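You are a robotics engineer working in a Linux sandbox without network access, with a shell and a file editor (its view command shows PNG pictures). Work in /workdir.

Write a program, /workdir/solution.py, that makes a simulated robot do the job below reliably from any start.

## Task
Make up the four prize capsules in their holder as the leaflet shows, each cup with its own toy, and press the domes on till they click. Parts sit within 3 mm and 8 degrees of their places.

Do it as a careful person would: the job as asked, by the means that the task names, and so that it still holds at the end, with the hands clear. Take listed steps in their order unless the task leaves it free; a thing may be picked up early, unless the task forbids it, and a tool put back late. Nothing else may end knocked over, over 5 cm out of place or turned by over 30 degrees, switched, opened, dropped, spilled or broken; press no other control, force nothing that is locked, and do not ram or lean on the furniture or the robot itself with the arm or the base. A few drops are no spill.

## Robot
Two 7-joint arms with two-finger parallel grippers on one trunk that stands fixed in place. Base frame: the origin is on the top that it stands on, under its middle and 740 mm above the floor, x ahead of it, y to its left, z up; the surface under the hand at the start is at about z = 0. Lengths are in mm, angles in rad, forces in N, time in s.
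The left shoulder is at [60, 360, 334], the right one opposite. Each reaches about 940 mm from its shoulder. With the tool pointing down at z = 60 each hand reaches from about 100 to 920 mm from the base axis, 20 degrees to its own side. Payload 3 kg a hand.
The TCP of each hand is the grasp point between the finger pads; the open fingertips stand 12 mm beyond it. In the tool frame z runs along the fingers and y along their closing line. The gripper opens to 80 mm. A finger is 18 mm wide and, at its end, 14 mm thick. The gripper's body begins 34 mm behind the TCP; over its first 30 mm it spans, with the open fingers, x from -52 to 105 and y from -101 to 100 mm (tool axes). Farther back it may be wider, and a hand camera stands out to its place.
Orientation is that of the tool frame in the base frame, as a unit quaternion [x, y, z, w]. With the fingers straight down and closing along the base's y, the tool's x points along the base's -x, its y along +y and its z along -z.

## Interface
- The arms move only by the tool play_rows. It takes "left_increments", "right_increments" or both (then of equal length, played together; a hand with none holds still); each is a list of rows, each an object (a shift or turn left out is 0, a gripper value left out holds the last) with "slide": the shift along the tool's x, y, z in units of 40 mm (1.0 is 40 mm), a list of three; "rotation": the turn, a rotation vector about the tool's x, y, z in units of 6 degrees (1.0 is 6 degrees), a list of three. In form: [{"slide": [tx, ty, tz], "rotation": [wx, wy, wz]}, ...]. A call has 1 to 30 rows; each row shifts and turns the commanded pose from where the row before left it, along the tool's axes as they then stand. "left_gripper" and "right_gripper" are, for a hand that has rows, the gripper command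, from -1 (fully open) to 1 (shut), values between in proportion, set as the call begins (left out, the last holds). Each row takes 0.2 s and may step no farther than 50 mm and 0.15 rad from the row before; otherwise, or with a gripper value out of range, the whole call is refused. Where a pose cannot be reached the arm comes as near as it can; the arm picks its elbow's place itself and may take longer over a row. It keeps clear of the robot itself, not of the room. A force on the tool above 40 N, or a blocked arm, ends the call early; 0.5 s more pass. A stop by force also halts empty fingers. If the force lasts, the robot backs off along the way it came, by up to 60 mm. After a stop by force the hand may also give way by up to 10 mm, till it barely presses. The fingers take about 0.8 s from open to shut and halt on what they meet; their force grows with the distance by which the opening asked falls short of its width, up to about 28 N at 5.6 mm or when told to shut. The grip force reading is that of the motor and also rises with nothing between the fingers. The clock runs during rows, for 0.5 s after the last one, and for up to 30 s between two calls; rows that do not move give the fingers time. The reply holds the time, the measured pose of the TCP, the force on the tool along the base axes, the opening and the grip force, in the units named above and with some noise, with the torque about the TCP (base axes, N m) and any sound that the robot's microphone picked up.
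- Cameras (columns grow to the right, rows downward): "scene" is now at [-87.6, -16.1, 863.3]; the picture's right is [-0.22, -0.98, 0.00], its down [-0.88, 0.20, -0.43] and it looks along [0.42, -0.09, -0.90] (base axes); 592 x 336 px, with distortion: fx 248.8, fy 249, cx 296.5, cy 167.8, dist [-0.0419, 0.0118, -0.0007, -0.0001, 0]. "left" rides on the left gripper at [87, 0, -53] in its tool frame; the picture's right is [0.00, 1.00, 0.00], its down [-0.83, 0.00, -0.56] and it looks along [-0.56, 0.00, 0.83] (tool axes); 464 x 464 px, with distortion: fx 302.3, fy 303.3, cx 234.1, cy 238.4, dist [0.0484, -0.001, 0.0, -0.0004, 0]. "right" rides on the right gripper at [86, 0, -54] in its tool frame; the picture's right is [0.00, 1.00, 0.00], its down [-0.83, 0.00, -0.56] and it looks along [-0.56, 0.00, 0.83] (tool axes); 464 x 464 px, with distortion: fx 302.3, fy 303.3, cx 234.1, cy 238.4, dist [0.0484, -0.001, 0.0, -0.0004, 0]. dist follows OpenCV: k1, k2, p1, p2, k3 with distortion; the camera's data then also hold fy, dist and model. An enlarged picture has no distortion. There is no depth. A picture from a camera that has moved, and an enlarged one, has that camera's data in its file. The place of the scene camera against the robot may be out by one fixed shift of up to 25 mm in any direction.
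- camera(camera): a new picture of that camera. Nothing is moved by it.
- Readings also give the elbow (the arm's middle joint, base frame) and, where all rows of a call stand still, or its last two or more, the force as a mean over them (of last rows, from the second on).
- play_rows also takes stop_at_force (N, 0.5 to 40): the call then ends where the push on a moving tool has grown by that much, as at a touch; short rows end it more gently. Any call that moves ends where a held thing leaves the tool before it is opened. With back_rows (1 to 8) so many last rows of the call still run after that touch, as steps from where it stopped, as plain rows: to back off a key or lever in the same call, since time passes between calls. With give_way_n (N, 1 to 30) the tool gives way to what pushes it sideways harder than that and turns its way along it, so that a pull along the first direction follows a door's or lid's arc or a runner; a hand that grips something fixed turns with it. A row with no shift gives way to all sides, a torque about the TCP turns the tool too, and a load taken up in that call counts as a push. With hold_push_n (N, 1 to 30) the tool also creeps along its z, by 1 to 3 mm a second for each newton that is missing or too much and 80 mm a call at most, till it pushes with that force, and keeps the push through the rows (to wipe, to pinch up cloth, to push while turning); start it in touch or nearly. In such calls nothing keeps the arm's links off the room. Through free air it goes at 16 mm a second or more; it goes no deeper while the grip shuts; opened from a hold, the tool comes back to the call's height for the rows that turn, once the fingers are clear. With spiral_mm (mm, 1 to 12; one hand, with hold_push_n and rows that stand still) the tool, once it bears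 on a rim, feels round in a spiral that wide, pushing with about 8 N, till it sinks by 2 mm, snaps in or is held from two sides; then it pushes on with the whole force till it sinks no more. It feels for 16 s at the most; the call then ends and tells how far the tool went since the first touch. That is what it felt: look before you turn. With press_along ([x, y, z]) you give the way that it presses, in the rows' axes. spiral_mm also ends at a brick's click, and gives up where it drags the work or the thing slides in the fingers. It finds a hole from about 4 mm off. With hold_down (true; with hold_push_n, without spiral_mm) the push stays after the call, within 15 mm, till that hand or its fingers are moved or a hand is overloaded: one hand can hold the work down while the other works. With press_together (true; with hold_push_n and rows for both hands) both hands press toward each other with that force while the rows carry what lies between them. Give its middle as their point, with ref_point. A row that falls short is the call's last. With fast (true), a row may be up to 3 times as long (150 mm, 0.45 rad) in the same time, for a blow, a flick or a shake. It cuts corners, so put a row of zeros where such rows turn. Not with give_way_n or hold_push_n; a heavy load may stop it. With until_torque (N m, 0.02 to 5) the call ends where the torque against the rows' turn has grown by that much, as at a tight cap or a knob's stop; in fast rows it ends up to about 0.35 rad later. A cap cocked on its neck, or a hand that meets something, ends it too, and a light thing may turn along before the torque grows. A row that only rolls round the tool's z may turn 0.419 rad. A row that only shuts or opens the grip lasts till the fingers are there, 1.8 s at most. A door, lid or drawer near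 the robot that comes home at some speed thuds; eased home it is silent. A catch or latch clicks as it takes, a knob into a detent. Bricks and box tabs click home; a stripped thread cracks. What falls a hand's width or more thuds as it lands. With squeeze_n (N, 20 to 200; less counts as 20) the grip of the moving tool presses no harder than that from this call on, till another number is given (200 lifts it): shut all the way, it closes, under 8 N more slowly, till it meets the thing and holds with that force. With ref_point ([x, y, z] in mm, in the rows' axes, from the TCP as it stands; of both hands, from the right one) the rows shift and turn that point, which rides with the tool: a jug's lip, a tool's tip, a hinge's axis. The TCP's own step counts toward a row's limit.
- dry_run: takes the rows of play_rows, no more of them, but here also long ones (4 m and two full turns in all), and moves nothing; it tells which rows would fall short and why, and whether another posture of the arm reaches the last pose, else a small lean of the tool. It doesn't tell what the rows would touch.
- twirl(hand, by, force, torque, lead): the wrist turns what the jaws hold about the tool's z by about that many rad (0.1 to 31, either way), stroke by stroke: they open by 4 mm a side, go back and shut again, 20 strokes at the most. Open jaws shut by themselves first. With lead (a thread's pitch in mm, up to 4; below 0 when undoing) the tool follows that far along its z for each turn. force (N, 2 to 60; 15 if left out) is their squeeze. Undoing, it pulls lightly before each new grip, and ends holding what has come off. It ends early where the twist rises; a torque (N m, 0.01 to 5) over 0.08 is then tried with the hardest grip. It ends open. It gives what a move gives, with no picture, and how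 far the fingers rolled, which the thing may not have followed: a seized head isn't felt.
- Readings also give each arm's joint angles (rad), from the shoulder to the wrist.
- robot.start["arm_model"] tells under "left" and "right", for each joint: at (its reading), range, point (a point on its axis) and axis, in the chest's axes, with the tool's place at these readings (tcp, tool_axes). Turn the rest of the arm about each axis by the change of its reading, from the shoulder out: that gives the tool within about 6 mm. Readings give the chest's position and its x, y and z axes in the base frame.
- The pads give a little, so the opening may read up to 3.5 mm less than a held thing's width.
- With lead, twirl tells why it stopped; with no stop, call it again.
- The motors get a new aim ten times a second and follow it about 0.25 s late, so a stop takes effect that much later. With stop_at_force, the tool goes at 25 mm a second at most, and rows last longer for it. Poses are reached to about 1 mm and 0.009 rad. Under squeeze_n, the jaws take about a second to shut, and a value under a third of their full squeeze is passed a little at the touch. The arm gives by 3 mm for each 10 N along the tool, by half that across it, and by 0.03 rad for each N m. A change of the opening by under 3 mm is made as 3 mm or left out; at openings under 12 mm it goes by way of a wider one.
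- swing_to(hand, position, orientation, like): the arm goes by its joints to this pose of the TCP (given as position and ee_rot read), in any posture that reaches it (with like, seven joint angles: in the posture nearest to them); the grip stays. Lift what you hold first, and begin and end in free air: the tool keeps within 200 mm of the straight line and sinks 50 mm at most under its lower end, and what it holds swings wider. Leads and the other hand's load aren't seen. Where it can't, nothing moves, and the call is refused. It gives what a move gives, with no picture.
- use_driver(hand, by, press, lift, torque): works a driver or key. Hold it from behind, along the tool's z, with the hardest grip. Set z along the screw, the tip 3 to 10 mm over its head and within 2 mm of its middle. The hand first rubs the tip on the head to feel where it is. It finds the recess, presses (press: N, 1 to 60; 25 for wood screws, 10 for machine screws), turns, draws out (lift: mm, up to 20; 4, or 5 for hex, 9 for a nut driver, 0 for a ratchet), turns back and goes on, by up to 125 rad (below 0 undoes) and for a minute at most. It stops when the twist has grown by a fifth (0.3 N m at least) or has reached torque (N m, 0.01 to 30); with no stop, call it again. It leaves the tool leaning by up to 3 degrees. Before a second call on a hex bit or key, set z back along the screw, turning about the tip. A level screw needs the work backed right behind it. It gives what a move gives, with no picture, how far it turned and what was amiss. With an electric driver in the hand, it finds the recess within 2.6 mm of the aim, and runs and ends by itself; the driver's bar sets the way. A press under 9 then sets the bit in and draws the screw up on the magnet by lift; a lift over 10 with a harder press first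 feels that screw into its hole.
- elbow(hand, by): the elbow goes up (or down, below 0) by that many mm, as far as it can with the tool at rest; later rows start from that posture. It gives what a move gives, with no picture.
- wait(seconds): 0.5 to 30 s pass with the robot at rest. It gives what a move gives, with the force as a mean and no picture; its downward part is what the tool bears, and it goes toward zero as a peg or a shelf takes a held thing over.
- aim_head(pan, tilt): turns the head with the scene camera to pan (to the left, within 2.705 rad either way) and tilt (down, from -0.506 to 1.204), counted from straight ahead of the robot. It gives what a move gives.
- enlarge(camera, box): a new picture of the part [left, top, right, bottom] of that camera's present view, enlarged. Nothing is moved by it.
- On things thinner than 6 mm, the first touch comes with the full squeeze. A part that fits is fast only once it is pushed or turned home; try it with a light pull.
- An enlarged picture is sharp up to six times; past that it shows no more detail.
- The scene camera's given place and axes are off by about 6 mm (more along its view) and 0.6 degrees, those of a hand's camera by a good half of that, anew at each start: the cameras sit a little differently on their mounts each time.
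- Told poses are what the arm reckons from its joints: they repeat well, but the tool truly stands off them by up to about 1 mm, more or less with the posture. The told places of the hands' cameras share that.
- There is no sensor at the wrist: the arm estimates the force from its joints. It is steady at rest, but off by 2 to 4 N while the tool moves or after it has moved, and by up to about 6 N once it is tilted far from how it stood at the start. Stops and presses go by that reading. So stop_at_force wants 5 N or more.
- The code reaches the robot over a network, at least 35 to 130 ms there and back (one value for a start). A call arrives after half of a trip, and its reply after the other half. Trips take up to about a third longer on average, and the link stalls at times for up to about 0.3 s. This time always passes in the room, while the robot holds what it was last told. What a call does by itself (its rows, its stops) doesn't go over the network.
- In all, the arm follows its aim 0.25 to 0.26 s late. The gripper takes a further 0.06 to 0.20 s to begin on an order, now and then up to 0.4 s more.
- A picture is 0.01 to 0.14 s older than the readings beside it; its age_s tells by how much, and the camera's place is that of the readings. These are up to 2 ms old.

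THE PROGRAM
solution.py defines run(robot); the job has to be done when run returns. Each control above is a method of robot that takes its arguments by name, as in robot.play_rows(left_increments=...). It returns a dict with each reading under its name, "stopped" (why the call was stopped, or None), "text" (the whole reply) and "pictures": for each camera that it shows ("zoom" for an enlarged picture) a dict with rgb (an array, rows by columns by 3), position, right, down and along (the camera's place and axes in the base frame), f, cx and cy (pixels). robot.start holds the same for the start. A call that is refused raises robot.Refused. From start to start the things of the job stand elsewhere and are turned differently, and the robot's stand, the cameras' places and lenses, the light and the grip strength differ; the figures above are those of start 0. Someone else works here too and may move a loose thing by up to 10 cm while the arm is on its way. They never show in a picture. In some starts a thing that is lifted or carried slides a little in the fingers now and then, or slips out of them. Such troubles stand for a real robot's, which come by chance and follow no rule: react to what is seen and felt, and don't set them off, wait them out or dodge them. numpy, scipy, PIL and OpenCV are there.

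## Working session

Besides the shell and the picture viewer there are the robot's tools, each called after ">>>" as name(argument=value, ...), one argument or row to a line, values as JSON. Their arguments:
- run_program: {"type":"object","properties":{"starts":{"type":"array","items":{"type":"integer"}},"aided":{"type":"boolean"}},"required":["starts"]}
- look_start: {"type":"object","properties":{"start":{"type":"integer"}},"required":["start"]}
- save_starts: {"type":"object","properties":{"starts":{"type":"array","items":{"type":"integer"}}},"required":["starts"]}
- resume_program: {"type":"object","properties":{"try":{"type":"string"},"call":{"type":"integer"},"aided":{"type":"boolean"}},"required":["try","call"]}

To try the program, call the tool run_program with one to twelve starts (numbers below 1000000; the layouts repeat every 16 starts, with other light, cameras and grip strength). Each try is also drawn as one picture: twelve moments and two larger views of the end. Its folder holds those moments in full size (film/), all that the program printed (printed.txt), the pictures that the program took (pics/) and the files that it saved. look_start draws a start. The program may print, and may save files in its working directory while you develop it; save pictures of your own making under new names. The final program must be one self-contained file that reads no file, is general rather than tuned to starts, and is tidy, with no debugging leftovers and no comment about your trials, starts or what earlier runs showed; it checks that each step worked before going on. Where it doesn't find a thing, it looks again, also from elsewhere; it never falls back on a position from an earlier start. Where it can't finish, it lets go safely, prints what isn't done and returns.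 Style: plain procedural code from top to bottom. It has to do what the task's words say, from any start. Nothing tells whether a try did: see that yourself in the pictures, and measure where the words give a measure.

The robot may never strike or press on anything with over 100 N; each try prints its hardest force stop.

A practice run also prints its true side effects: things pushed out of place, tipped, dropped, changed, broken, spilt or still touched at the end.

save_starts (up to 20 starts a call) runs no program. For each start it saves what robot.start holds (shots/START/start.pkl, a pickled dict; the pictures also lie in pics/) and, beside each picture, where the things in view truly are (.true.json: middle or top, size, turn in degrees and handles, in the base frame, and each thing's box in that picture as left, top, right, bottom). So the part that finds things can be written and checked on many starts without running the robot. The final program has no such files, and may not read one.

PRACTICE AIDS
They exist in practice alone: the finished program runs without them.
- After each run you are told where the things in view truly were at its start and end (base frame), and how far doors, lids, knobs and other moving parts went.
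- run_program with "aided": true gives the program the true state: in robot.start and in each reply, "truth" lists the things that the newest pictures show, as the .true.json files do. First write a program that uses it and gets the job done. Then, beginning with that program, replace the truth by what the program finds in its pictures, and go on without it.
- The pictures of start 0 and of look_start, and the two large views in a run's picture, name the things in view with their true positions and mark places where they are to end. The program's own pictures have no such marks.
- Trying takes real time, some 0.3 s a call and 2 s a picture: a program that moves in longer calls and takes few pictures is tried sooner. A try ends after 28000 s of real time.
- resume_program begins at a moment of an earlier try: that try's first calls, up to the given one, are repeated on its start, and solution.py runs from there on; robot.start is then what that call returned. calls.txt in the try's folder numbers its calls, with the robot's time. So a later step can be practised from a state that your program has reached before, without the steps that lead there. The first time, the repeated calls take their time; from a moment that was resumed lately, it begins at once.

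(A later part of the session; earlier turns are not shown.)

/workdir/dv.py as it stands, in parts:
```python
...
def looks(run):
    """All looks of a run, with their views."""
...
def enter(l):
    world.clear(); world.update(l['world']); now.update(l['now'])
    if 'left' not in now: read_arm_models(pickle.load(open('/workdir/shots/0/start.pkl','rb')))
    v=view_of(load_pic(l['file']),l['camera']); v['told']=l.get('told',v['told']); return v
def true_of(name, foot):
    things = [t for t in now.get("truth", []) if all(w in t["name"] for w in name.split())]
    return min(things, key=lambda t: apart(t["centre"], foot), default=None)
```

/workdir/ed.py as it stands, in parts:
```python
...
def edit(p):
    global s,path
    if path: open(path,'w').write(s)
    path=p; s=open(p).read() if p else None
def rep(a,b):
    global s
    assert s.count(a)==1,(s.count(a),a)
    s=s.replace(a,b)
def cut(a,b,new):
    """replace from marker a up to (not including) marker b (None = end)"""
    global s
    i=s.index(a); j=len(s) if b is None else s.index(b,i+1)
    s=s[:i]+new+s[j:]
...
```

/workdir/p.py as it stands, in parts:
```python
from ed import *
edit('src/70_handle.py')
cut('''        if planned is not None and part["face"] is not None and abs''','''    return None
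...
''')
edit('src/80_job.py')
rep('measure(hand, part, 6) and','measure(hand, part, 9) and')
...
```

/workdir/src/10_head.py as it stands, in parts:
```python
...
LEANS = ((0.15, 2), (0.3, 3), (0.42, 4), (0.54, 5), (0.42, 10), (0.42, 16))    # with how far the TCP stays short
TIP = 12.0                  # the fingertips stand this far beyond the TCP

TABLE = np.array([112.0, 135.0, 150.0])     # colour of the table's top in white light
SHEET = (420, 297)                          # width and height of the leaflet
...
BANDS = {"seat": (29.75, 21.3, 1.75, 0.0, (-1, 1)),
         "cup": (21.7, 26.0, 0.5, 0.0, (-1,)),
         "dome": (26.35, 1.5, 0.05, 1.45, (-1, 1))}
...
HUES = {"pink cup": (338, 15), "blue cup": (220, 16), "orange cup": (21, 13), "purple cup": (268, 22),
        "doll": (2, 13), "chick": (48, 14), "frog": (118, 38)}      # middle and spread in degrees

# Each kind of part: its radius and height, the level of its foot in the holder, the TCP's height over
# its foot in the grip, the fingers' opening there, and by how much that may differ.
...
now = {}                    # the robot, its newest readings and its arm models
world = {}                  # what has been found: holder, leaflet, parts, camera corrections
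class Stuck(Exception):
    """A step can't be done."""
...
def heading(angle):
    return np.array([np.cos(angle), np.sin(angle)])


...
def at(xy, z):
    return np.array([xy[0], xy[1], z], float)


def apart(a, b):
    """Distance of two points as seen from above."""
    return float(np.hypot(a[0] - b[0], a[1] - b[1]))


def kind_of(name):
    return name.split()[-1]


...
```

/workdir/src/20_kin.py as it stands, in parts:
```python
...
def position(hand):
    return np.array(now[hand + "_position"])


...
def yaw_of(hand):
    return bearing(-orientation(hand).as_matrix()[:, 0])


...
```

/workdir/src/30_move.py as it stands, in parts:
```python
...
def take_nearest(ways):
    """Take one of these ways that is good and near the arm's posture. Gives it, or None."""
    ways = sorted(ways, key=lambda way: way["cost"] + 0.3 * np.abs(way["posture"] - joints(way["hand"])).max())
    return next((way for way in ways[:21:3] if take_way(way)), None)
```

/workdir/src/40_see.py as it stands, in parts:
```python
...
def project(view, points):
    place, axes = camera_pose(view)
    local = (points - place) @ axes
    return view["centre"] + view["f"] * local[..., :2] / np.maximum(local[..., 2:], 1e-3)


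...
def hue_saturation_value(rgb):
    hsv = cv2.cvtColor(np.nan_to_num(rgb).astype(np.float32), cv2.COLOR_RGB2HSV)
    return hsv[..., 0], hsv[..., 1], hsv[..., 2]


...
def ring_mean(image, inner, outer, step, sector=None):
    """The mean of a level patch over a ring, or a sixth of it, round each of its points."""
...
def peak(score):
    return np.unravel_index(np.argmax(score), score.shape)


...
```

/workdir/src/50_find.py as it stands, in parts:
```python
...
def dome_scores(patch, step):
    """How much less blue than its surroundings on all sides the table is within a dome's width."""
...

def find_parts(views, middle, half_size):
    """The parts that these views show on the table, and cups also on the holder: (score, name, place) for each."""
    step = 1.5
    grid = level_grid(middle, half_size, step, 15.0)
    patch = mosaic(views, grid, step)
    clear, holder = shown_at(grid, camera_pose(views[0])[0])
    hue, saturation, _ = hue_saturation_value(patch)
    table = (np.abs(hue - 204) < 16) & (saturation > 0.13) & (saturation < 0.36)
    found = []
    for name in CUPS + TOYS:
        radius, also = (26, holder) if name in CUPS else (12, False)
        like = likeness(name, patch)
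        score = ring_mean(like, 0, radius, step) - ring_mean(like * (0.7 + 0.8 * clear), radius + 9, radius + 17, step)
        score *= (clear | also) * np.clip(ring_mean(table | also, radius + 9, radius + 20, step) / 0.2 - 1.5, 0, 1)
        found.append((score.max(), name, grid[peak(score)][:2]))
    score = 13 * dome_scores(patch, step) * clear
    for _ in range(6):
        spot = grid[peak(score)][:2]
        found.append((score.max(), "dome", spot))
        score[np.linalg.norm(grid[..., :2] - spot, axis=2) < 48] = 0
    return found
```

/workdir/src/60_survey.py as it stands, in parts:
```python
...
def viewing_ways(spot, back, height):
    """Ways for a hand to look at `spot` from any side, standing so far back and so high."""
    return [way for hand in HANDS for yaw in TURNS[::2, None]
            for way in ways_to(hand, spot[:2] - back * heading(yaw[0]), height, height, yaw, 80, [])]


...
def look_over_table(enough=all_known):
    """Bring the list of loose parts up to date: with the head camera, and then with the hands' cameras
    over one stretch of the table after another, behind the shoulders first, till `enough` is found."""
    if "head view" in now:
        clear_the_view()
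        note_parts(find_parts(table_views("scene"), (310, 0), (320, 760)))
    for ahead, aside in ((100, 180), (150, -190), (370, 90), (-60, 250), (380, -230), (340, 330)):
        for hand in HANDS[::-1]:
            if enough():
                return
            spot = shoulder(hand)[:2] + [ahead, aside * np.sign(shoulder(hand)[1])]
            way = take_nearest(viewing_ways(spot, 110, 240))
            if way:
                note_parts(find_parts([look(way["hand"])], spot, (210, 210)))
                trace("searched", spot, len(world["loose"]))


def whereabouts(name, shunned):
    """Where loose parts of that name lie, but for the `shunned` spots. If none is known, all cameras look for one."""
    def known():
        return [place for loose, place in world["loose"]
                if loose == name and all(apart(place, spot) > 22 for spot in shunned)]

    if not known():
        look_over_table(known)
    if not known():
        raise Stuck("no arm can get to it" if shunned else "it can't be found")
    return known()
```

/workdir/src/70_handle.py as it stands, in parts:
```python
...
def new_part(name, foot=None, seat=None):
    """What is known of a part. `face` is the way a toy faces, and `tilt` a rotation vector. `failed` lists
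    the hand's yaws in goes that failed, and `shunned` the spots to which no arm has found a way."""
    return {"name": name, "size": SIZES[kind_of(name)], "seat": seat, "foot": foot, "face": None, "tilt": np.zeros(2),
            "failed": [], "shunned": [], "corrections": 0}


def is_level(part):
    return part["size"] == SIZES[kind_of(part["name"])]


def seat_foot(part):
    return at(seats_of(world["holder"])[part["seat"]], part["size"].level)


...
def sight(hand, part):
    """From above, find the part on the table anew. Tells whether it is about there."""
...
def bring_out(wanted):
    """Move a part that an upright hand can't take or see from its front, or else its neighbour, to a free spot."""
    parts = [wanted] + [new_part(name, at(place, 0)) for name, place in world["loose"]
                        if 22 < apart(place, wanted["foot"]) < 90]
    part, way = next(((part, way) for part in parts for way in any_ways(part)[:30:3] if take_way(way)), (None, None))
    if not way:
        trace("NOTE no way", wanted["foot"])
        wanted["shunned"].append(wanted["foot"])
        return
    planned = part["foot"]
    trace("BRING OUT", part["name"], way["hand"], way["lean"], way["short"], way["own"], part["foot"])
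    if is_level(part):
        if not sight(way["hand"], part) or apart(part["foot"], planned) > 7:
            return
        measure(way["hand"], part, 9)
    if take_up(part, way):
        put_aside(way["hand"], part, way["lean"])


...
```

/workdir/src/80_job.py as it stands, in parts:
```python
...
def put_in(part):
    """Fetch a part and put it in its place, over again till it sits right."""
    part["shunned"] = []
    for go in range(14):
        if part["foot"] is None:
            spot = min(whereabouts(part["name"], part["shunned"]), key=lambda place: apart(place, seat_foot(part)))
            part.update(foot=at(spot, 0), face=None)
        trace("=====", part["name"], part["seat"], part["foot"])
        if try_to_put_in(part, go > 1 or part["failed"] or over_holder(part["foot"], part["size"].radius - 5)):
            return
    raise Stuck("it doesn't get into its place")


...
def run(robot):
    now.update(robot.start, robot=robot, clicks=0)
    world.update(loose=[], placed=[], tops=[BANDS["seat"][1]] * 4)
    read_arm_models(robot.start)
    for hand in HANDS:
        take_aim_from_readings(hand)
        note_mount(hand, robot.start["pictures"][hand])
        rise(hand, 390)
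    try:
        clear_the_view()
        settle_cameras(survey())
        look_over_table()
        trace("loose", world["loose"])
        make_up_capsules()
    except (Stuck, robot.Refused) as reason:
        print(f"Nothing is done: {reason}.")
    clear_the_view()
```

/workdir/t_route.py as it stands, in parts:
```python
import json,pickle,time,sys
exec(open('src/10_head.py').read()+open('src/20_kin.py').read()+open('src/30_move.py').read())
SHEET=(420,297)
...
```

```bash
cd /workdir && cp -r src src_bak62 && cat > tmp_ed.py <<'EOF'
from ed import *
edit('src/50_find.py')
rep('''def find_parts(views, middle, half_size):''','''def own_table(grid, patch):
    """Where a balanced patch shows the robot's own table, and no like colour past its edge. Notes how wide it is."""
    hue, saturation, _ = hue_saturation_value(patch)
    blue = (np.abs(hue - 204) < 16) & (saturation > 0.13) & (saturation < 0.36)
    labels, (right, left) = ndimage.label(ndimage.binary_opening(blue, iterations=2))[0], world["span"]
    known = (grid[..., 0] > 60) & (grid[..., 1] > right + 30) & (grid[..., 1] < left - 30)
    table = np.isin(labels, labels[known & (labels > 0)])
    world["span"] = (grid[table][:, 1].min(initial=right), grid[table][:, 1].max(initial=left))
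    return table


def find_parts(views, middle, half_size):''')
rep('''    hue, saturation, _ = hue_saturation_value(patch)
    table = (np.abs(hue - 204) < 16) & (saturation > 0.13) & (saturation < 0.36)
    found = []
''','''    unhidden = (views[0]["camera"] == "scene") | (project(views[0], grid)[..., 1] < FINGER_ROW)
    clear, holder, table = clear & unhidden, holder & unhidden, own_table(grid, patch)
    found = []
''')
rep('''        found.append((score.max(), name, grid[peak(score)][:2]))
    score = 13 * dome_scores(patch, step) * clear
''','''        found.append((score.max() - GLINT * (name == "cat"), name, grid[peak(score)][:2]))
    score = 13 * dome_scores(patch, step) * clear * (ring_mean(table, 32, 46, step) > 0.25)
''')
edit('src/10_head.py')
rep('''TIP = 12.0                  # the fingertips stand this far beyond the TCP
''','''TIP = 12.0                  # the fingertips stand this far beyond the TCP
FINGER_ROW = 312            # from this row on, the fingers show in a hand camera's picture
''')
rep('''      # middle and spread in degrees
''','''      # middle and spread in degrees
GLINT = 0.17                # glints are white too, so the cat has to show more clearly by this much
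''')
edit('src/60_survey.py')
rep('''    for ahead, aside in ((100, 180), (150, -190), (370, 90), (-60, 250), (380, -230), (340, 330)):
''','''    for ahead, aside in ((130, 180), (110, -210), (370, 90), (380, -230), (230, -20), (-20, 200), (340, 300)):
''')
rep('viewing_ways(spot, 110, 240)','viewing_ways(spot, 100, 320)')
rep('spot, (210, 210)))','spot, (260, 260)))')
cut('def whereabouts(',None,'''def whereabouts(name, visited, goal):
    """Where to go for a loose part of that name: the place nearest to `goal` of those least `visited` in vain.

    If none is known that is still worth a visit, all cameras look for one.
    """
    def known():
        places = [(sum(apart(place, spot) < 30 for spot in visited) // 2, apart(place, goal), *place)
                  for loose, place in world["loose"] if loose == name]
        return [place[2:] for place in sorted(places) if place[0] < 2]

    if not known():
        look_over_table(known)
    if not known():
        raise Stuck("it can't be got at" if visited else "it can't be found")
    return at(known()[0], 0)
''')
edit('src/70_handle.py')
rep('''    """What is known of a part. `face` is the way a toy faces, and `tilt` a rotation vector. `failed` lists
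    the hand's yaws in goes that failed, and `shunned` the spots to which no arm has found a way."""''',
'''    """What is known of a part. `face` is the way a toy faces, and `tilt` a rotation vector. `failed` lists
    the hand's yaws in goes that failed."""''')
rep('"failed": [], "shunned": [], "corrections": 0}','"failed": [], "corrections": 0}')
rep('''    """Move a part that an upright hand can't take or see from its front, or else its neighbour, to a free spot."""
''','''    """Move a part that an upright hand can't take or see from its front, or else its neighbour, to a free spot.

    If there is no way to either, a hand looks whether the part really lies where it was thought to.
    """
''')
rep('''        wanted["shunned"].append(wanted["foot"])
''','''        way = is_level(wanted) and take_nearest(viewing_ways(wanted["foot"], 40, 140))
        if way:
            sight(way["hand"], wanted)
''')
edit('src/80_job.py')
rep('''    part["shunned"] = []
''','''    visited = []
''')
rep('''            spot = min(whereabouts(part["name"], part["shunned"]), key=lambda place: apart(place, seat_foot(part)))
            part.update(foot=at(spot, 0), face=None)
''','''            visited.append(whereabouts(part["name"], visited, seat_foot(part)))
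            part.update(foot=visited[-1].copy(), face=None)
''')
rep('world.update(loose=[], placed=[], tops=[BANDS["seat"][1]] * 4)','world.update(loose=[], placed=[], tops=[BANDS["seat"][1]] * 4, span=(-480, 480))')
edit(None)
EOF
python3 tmp_ed.py; grep -n "shunned" src/*
cat > t_fp2.py <<'EOF'
# head views and close sights of natural runs, and the hand searches of 061/062, through the present find_parts
from dv import *
def trace(*a): pass
from multiprocessing import Pool
def work(run):
    L=looks(run); rows=[]; span=(-480,480); seen=set()
    def go(views,mid,half,tag,truth,only=None):
        nonlocal span
        world['span']=span; f=find_parts(views,mid,half); span=world['span']; now['truth']=truth
        for sc,name,pl in f:
            if (only and name!=only) or (name in world['placed'] and name!='dome') or (sc<0.4 and not only): continue
            t=true_of(name,pl); rows.append((run[5:],tag,name,sc,pl,apart(t['centre'],pl) if t else 999))
    H=[l for l in L if l['camera']=='scene' and l['by'] in('head_views','table_views','<listcomp>')][:7]
    later=next(l for l in L if l['camera']!='scene' and l['by'] not in ('calibrate',))
    if len(H)==7:
        V=[enter(l) for l in H]; enter(later); go(V,(310,0),(320,760),'head',sum([l['now'].get('truth',[]) for l in H],[]))
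    for l in L:
        if l['camera']=='scene': continue
        if l['by'] in('look_over_table','search_by_hand'):
            v=enter(l); hand=l['camera']; here=position(hand)[:2]+110*heading(yaw_of(hand)); key=(*np.round(here/30),hand,round(yaw_of(hand),1))
            if key not in seen: seen.add(key); go([v],here,(260,260),'search',now.get('truth',[]))
        elif l['by']=='sight' and l['part']['name']!='dome' and len(rows)<200:
            v=enter(l); t=true_of(l['part']['name'],l['part']['foot'])
            if t and apart(t['centre'],l['part']['foot'])<30: go([v],l['part']['foot'],(150,150),'sight',now['truth'],l['part']['name'])
    return rows,(run[5:],np.round(span))
runs=sorted(sum([glob.glob('runs/'+a+'*') for a in sys.argv[1:]],[]))
with Pool(2) as p: res=p.map(work,runs,1)
rows=sum([r[0] for r in res],[]); pickle.dump(rows,open('fp2.pkl','wb'))
print(sorted({(int(r[1][0].split('start')[1])%16,*r[1][1]//20*20) for r in res}))
for tag in('head','search','sight'):
  for nm in ('cup','doll','cat','chick','frog','dome'):
    R=[r for r in rows if kind_of(r[2])==nm and r[1]==tag]; T=np.sort([r[3] for r in R if r[5]<35]); F=sorted([r for r in R if r[5]>=35 and r[3]>0.5],key=lambda r:-r[3])
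    if R: print(tag,nm,len(T),T[:4],'false',len(F),[(r[0][-2:],round(float(r[3]),2),r[4].round()) for r in F[:3]])
EOF
time python3 t_fp2.py 055 061 062 2>&1 | sed 's/array//g; s/np.float64//g; s/  */ /g'
```

```text
[(0, (-740.0), (580.0)), (0, (-720.0), (560.0)), (1, (-780.0), (540.0)), (1, (-760.0), (500.0)), (2, (-740.0), (540.0)), (3, (-800.0), (540.0)), (3, (-760.0), (500.0)), (4, (-760.0), (500.0)), (5, (-760.0), (480.0)), (6, (-500.0), (800.0)), (6, (-480.0), (760.0)), (7, (-700.0), (640.0)), (7, (-680.0), (600.0)), (8, (-880.0), (860.0)), (9, (-700.0), (640.0)), (10, (-700.0), (640.0)), (11, (-620.0), (720.0)), (12, (-780.0), (540.0)), (12, (-760.0), (500.0)), (13, (-600.0), (720.0)), (13, (-580.0), (700.0)), (14, (-700.0), (640.0)), (14, (-680.0), (600.0)), (15, (-620.0), (720.0)), (15, (-580.0), (700.0))]
head cup 48 [0.65 0.71 0.73 0.77] false 0 []
head doll 12 [0.84 0.87 0.88 0.9 ] false 0 []
head cat 12 [0.69 0.7 0.71 0.72] false 0 []
head chick 11 [0.95 0.95 0.97 0.97] false 0 []
head frog 12 [0.74 0.76 0.8 0.8 ] false 0 []
head dome 45 [0.97 1.01 1.02 1.02] false 0 []
search cup 68 [0.42 0.45 0.51 0.56] false 0 []
search doll 23 [0.54 0.63 0.67 0.7 ] false 0 []
search cat 18 [0.42 0.72 0.73 0.74] false 1 [('95', 0.5, ([430., 5.]))]
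search chick 30 [0.47 0.81 0.81 0.82] false 0 []
search frog 24 [0.66 0.75 0.78 0.79] false 0 []
search dome 102 [0.45 0.46 0.48 0.49] false 2 [('88', 0.61, ([-47., 501.])), ('88', 0.6, ([-47., 500.]))]
sight cup 109 [0.69 0.7 0.71 0.72] false 0 []
sight doll 71 [0.87 0.87 0.87 0.87] false 0 []
sight cat 78 [0.65 0.68 0.69 0.71] false 0 []
sight chick 59 [0.87 0.93 0.93 0.93] false 0 []
sight frog 61 [0.75 0.76 0.76 0.77] false 0 []
real	1m36.824s
user	3m1.156s
sys	0m2.448s
```

```bash
cd /workdir && sed -i 's/span=(-480, 480))/span=(-400, 400))/' src/80_job.py && sed -i 's/span=(-480,480)/span=(-400,400)/' t_fp2.py && python3 t_fp2.py 062_start88 062_start86 2>&1 | sed 's/array//g; s/np.float64//g; s/  */ /g' | grep -v "^sight"; grep -ah "sight cat" runs/0[345]*/trace.txt | awk '{print $4}' | sort -n | head -12 | tr '\n' ' '; grep -al "cat.*tilt [1-9][0-9]" runs/0[345]*/trace.txt | while read f; do echo $f $(grep -a "sight cat" $f | awk '{print $4}' | tr '\n' ' '); done
```

```text
[(6, (-500.0), (800.0)), (8, (-880.0), (860.0))]
search cup 13 [0.45 0.6 0.83 0.9 ] false 0 []
search doll 2 [1. 1.] false 0 []
search cat 4 [0.75 0.75 0.78 0.79] false 0 []
search chick 5 [0.81 0.82 0.89 0.89] false 0 []
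search frog 4 [0.78 0.79 0.8 0.84] false 0 []
search dome 12 [0.49 1.08 1.19 1.19] false 2 [('88', 0.61, ([-47., 501.])), ('88', 0.6, ([-47., 500.]))]
0.37 0.37 0.38 0.38 0.38 0.38 0.39 0.39 0.39 0.44 0.45 0.45 runs/035_start3/trace.txt 0.95 0.92 0.77 0.76 0.83 0.76 0.77 0.77 0.76 0.76 0.78 0.77 0.77 0.76 0.77 0.83 0.73 0.77 0.76 0.78 0.76 0.83 0.75 0.77 0.76 0.75 0.78 0.74 0.74 0.76 0.75 0.66 0.66 0.71 0.69 0.71 0.72 0.71 0.7 0.66 0.66
runs/038_start3/trace.txt 0.96 0.94 0.77 0.79 0.83 0.75 0.8 0.75 0.83 0.77 0.79 0.79 0.74 0.77 0.77 0.74 0.83 0.76 0.77 0.74 0.83 0.78 0.74 0.79 0.83 0.77 0.77 0.76 0.83 0.76 0.77 0.75 0.82 0.77 0.77 0.75 0.82 0.76 0.73 0.77 0.83 0.78 0.74 0.77 0.83 0.76 0.76 0.76 0.82 0.77 0.75 0.73 0.83 0.78 0.77 0.77 0.82 0.77 0.76 0.76 0.81 0.79 0.77 0.74 0.82 0.78 0.75 0.8 0.83 0.77 0.73 0.78 0.83 0.77 0.76 0.78 0.83 0.78 0.74 0.77 0.83 0.79 0.75 0.75 0.81 0.78 0.75 0.77 0.82 0.77 0.76 0.78 0.83 0.79 0.62 0.61 0.66 0.56 0.55 0.65 0.56 0.53 0.57 0.56
runs/043_start12/trace.txt 0.77 0.96 0.76 0.9
runs/051_start29/trace.txt 0.94 0.93 0.94
```

```bash
cd /workdir && ls && wc -l src/*.py && cat mk.sh && cat e28.py
```

```text
__pycache__
ba.py
build.sh
dev_calls.py
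devlib.py
dv.py
e10.py
e11.py
e12.py
e13.py
e14.py
e15.py
e16.py
e17.py
e18.py
e19.py
e2.py
e20.py
e21.py
e22.py
e23.py
e24.py
e25.py
e26.py
e27.py
e28.py
e29.py
e3.py
e4.py
e5.py
e6.py
e7.py
e8.py
e9.py
ed.py
fin.py
fix2_left.npy
fix2_right.npy
fix_left.npy
fix_right.npy
fp.pkl
fp2.pkl
held.pkl
mk.sh
mont.py
o1.txt
o2.txt
p.py
pics
prof.py
prof2.py
prof3.py
runs
sh.sh
shots
sm.py
solution.py
src
src_bak40
src_bak49
src_bak54
src_bak57
src_bak62
start0
t_a.py
t_all.py
t_band.py
t_cal.py
t_col.py
t_eq.py
t_err.py
t_err2.py
t_eye.py
t_face.py
t_find.py
t_fp.py
t_fp2.py
t_h2.py
t_h3.py
t_h4.py
t_hard.py
t_held.py
t_hid.py
t_kin.py
t_kin2.py
t_lean.py
t_map.py
t_mos.py
t_near.py
t_near2.py
t_probe.py
t_probe2.py
t_prof.py
t_r2.py
t_reach.py
t_ref.py
t_route.py
t_s1.py
t_sh.py
t_sight.py
t_sw.py
t_thru.py
t_toy.py
t_var.py
t_x.py
tab.py
tmp.png
tmp_ed.py
tmp_tail.py
tr.sh
under.pkl
v_.py
vis.py
   97 src/10_head.py
  214 src/20_kin.py
  177 src/30_move.py
  124 src/40_see.py
  148 src/50_find.py
  206 src/55_measure.py
  153 src/60_survey.py
  469 src/70_handle.py
  112 src/80_job.py
   66 src/dev_trace.py
 1766 total
#!/bin/bash
cat src/[0-8]*.py src/dev_trace.py "$@" > solution.py; python3 -m py_compile solution.py


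plain_lookouts = lookouts


def lookouts():
    now.pop("head pan, tilt", None)
    yield from plain_lookouts()
```

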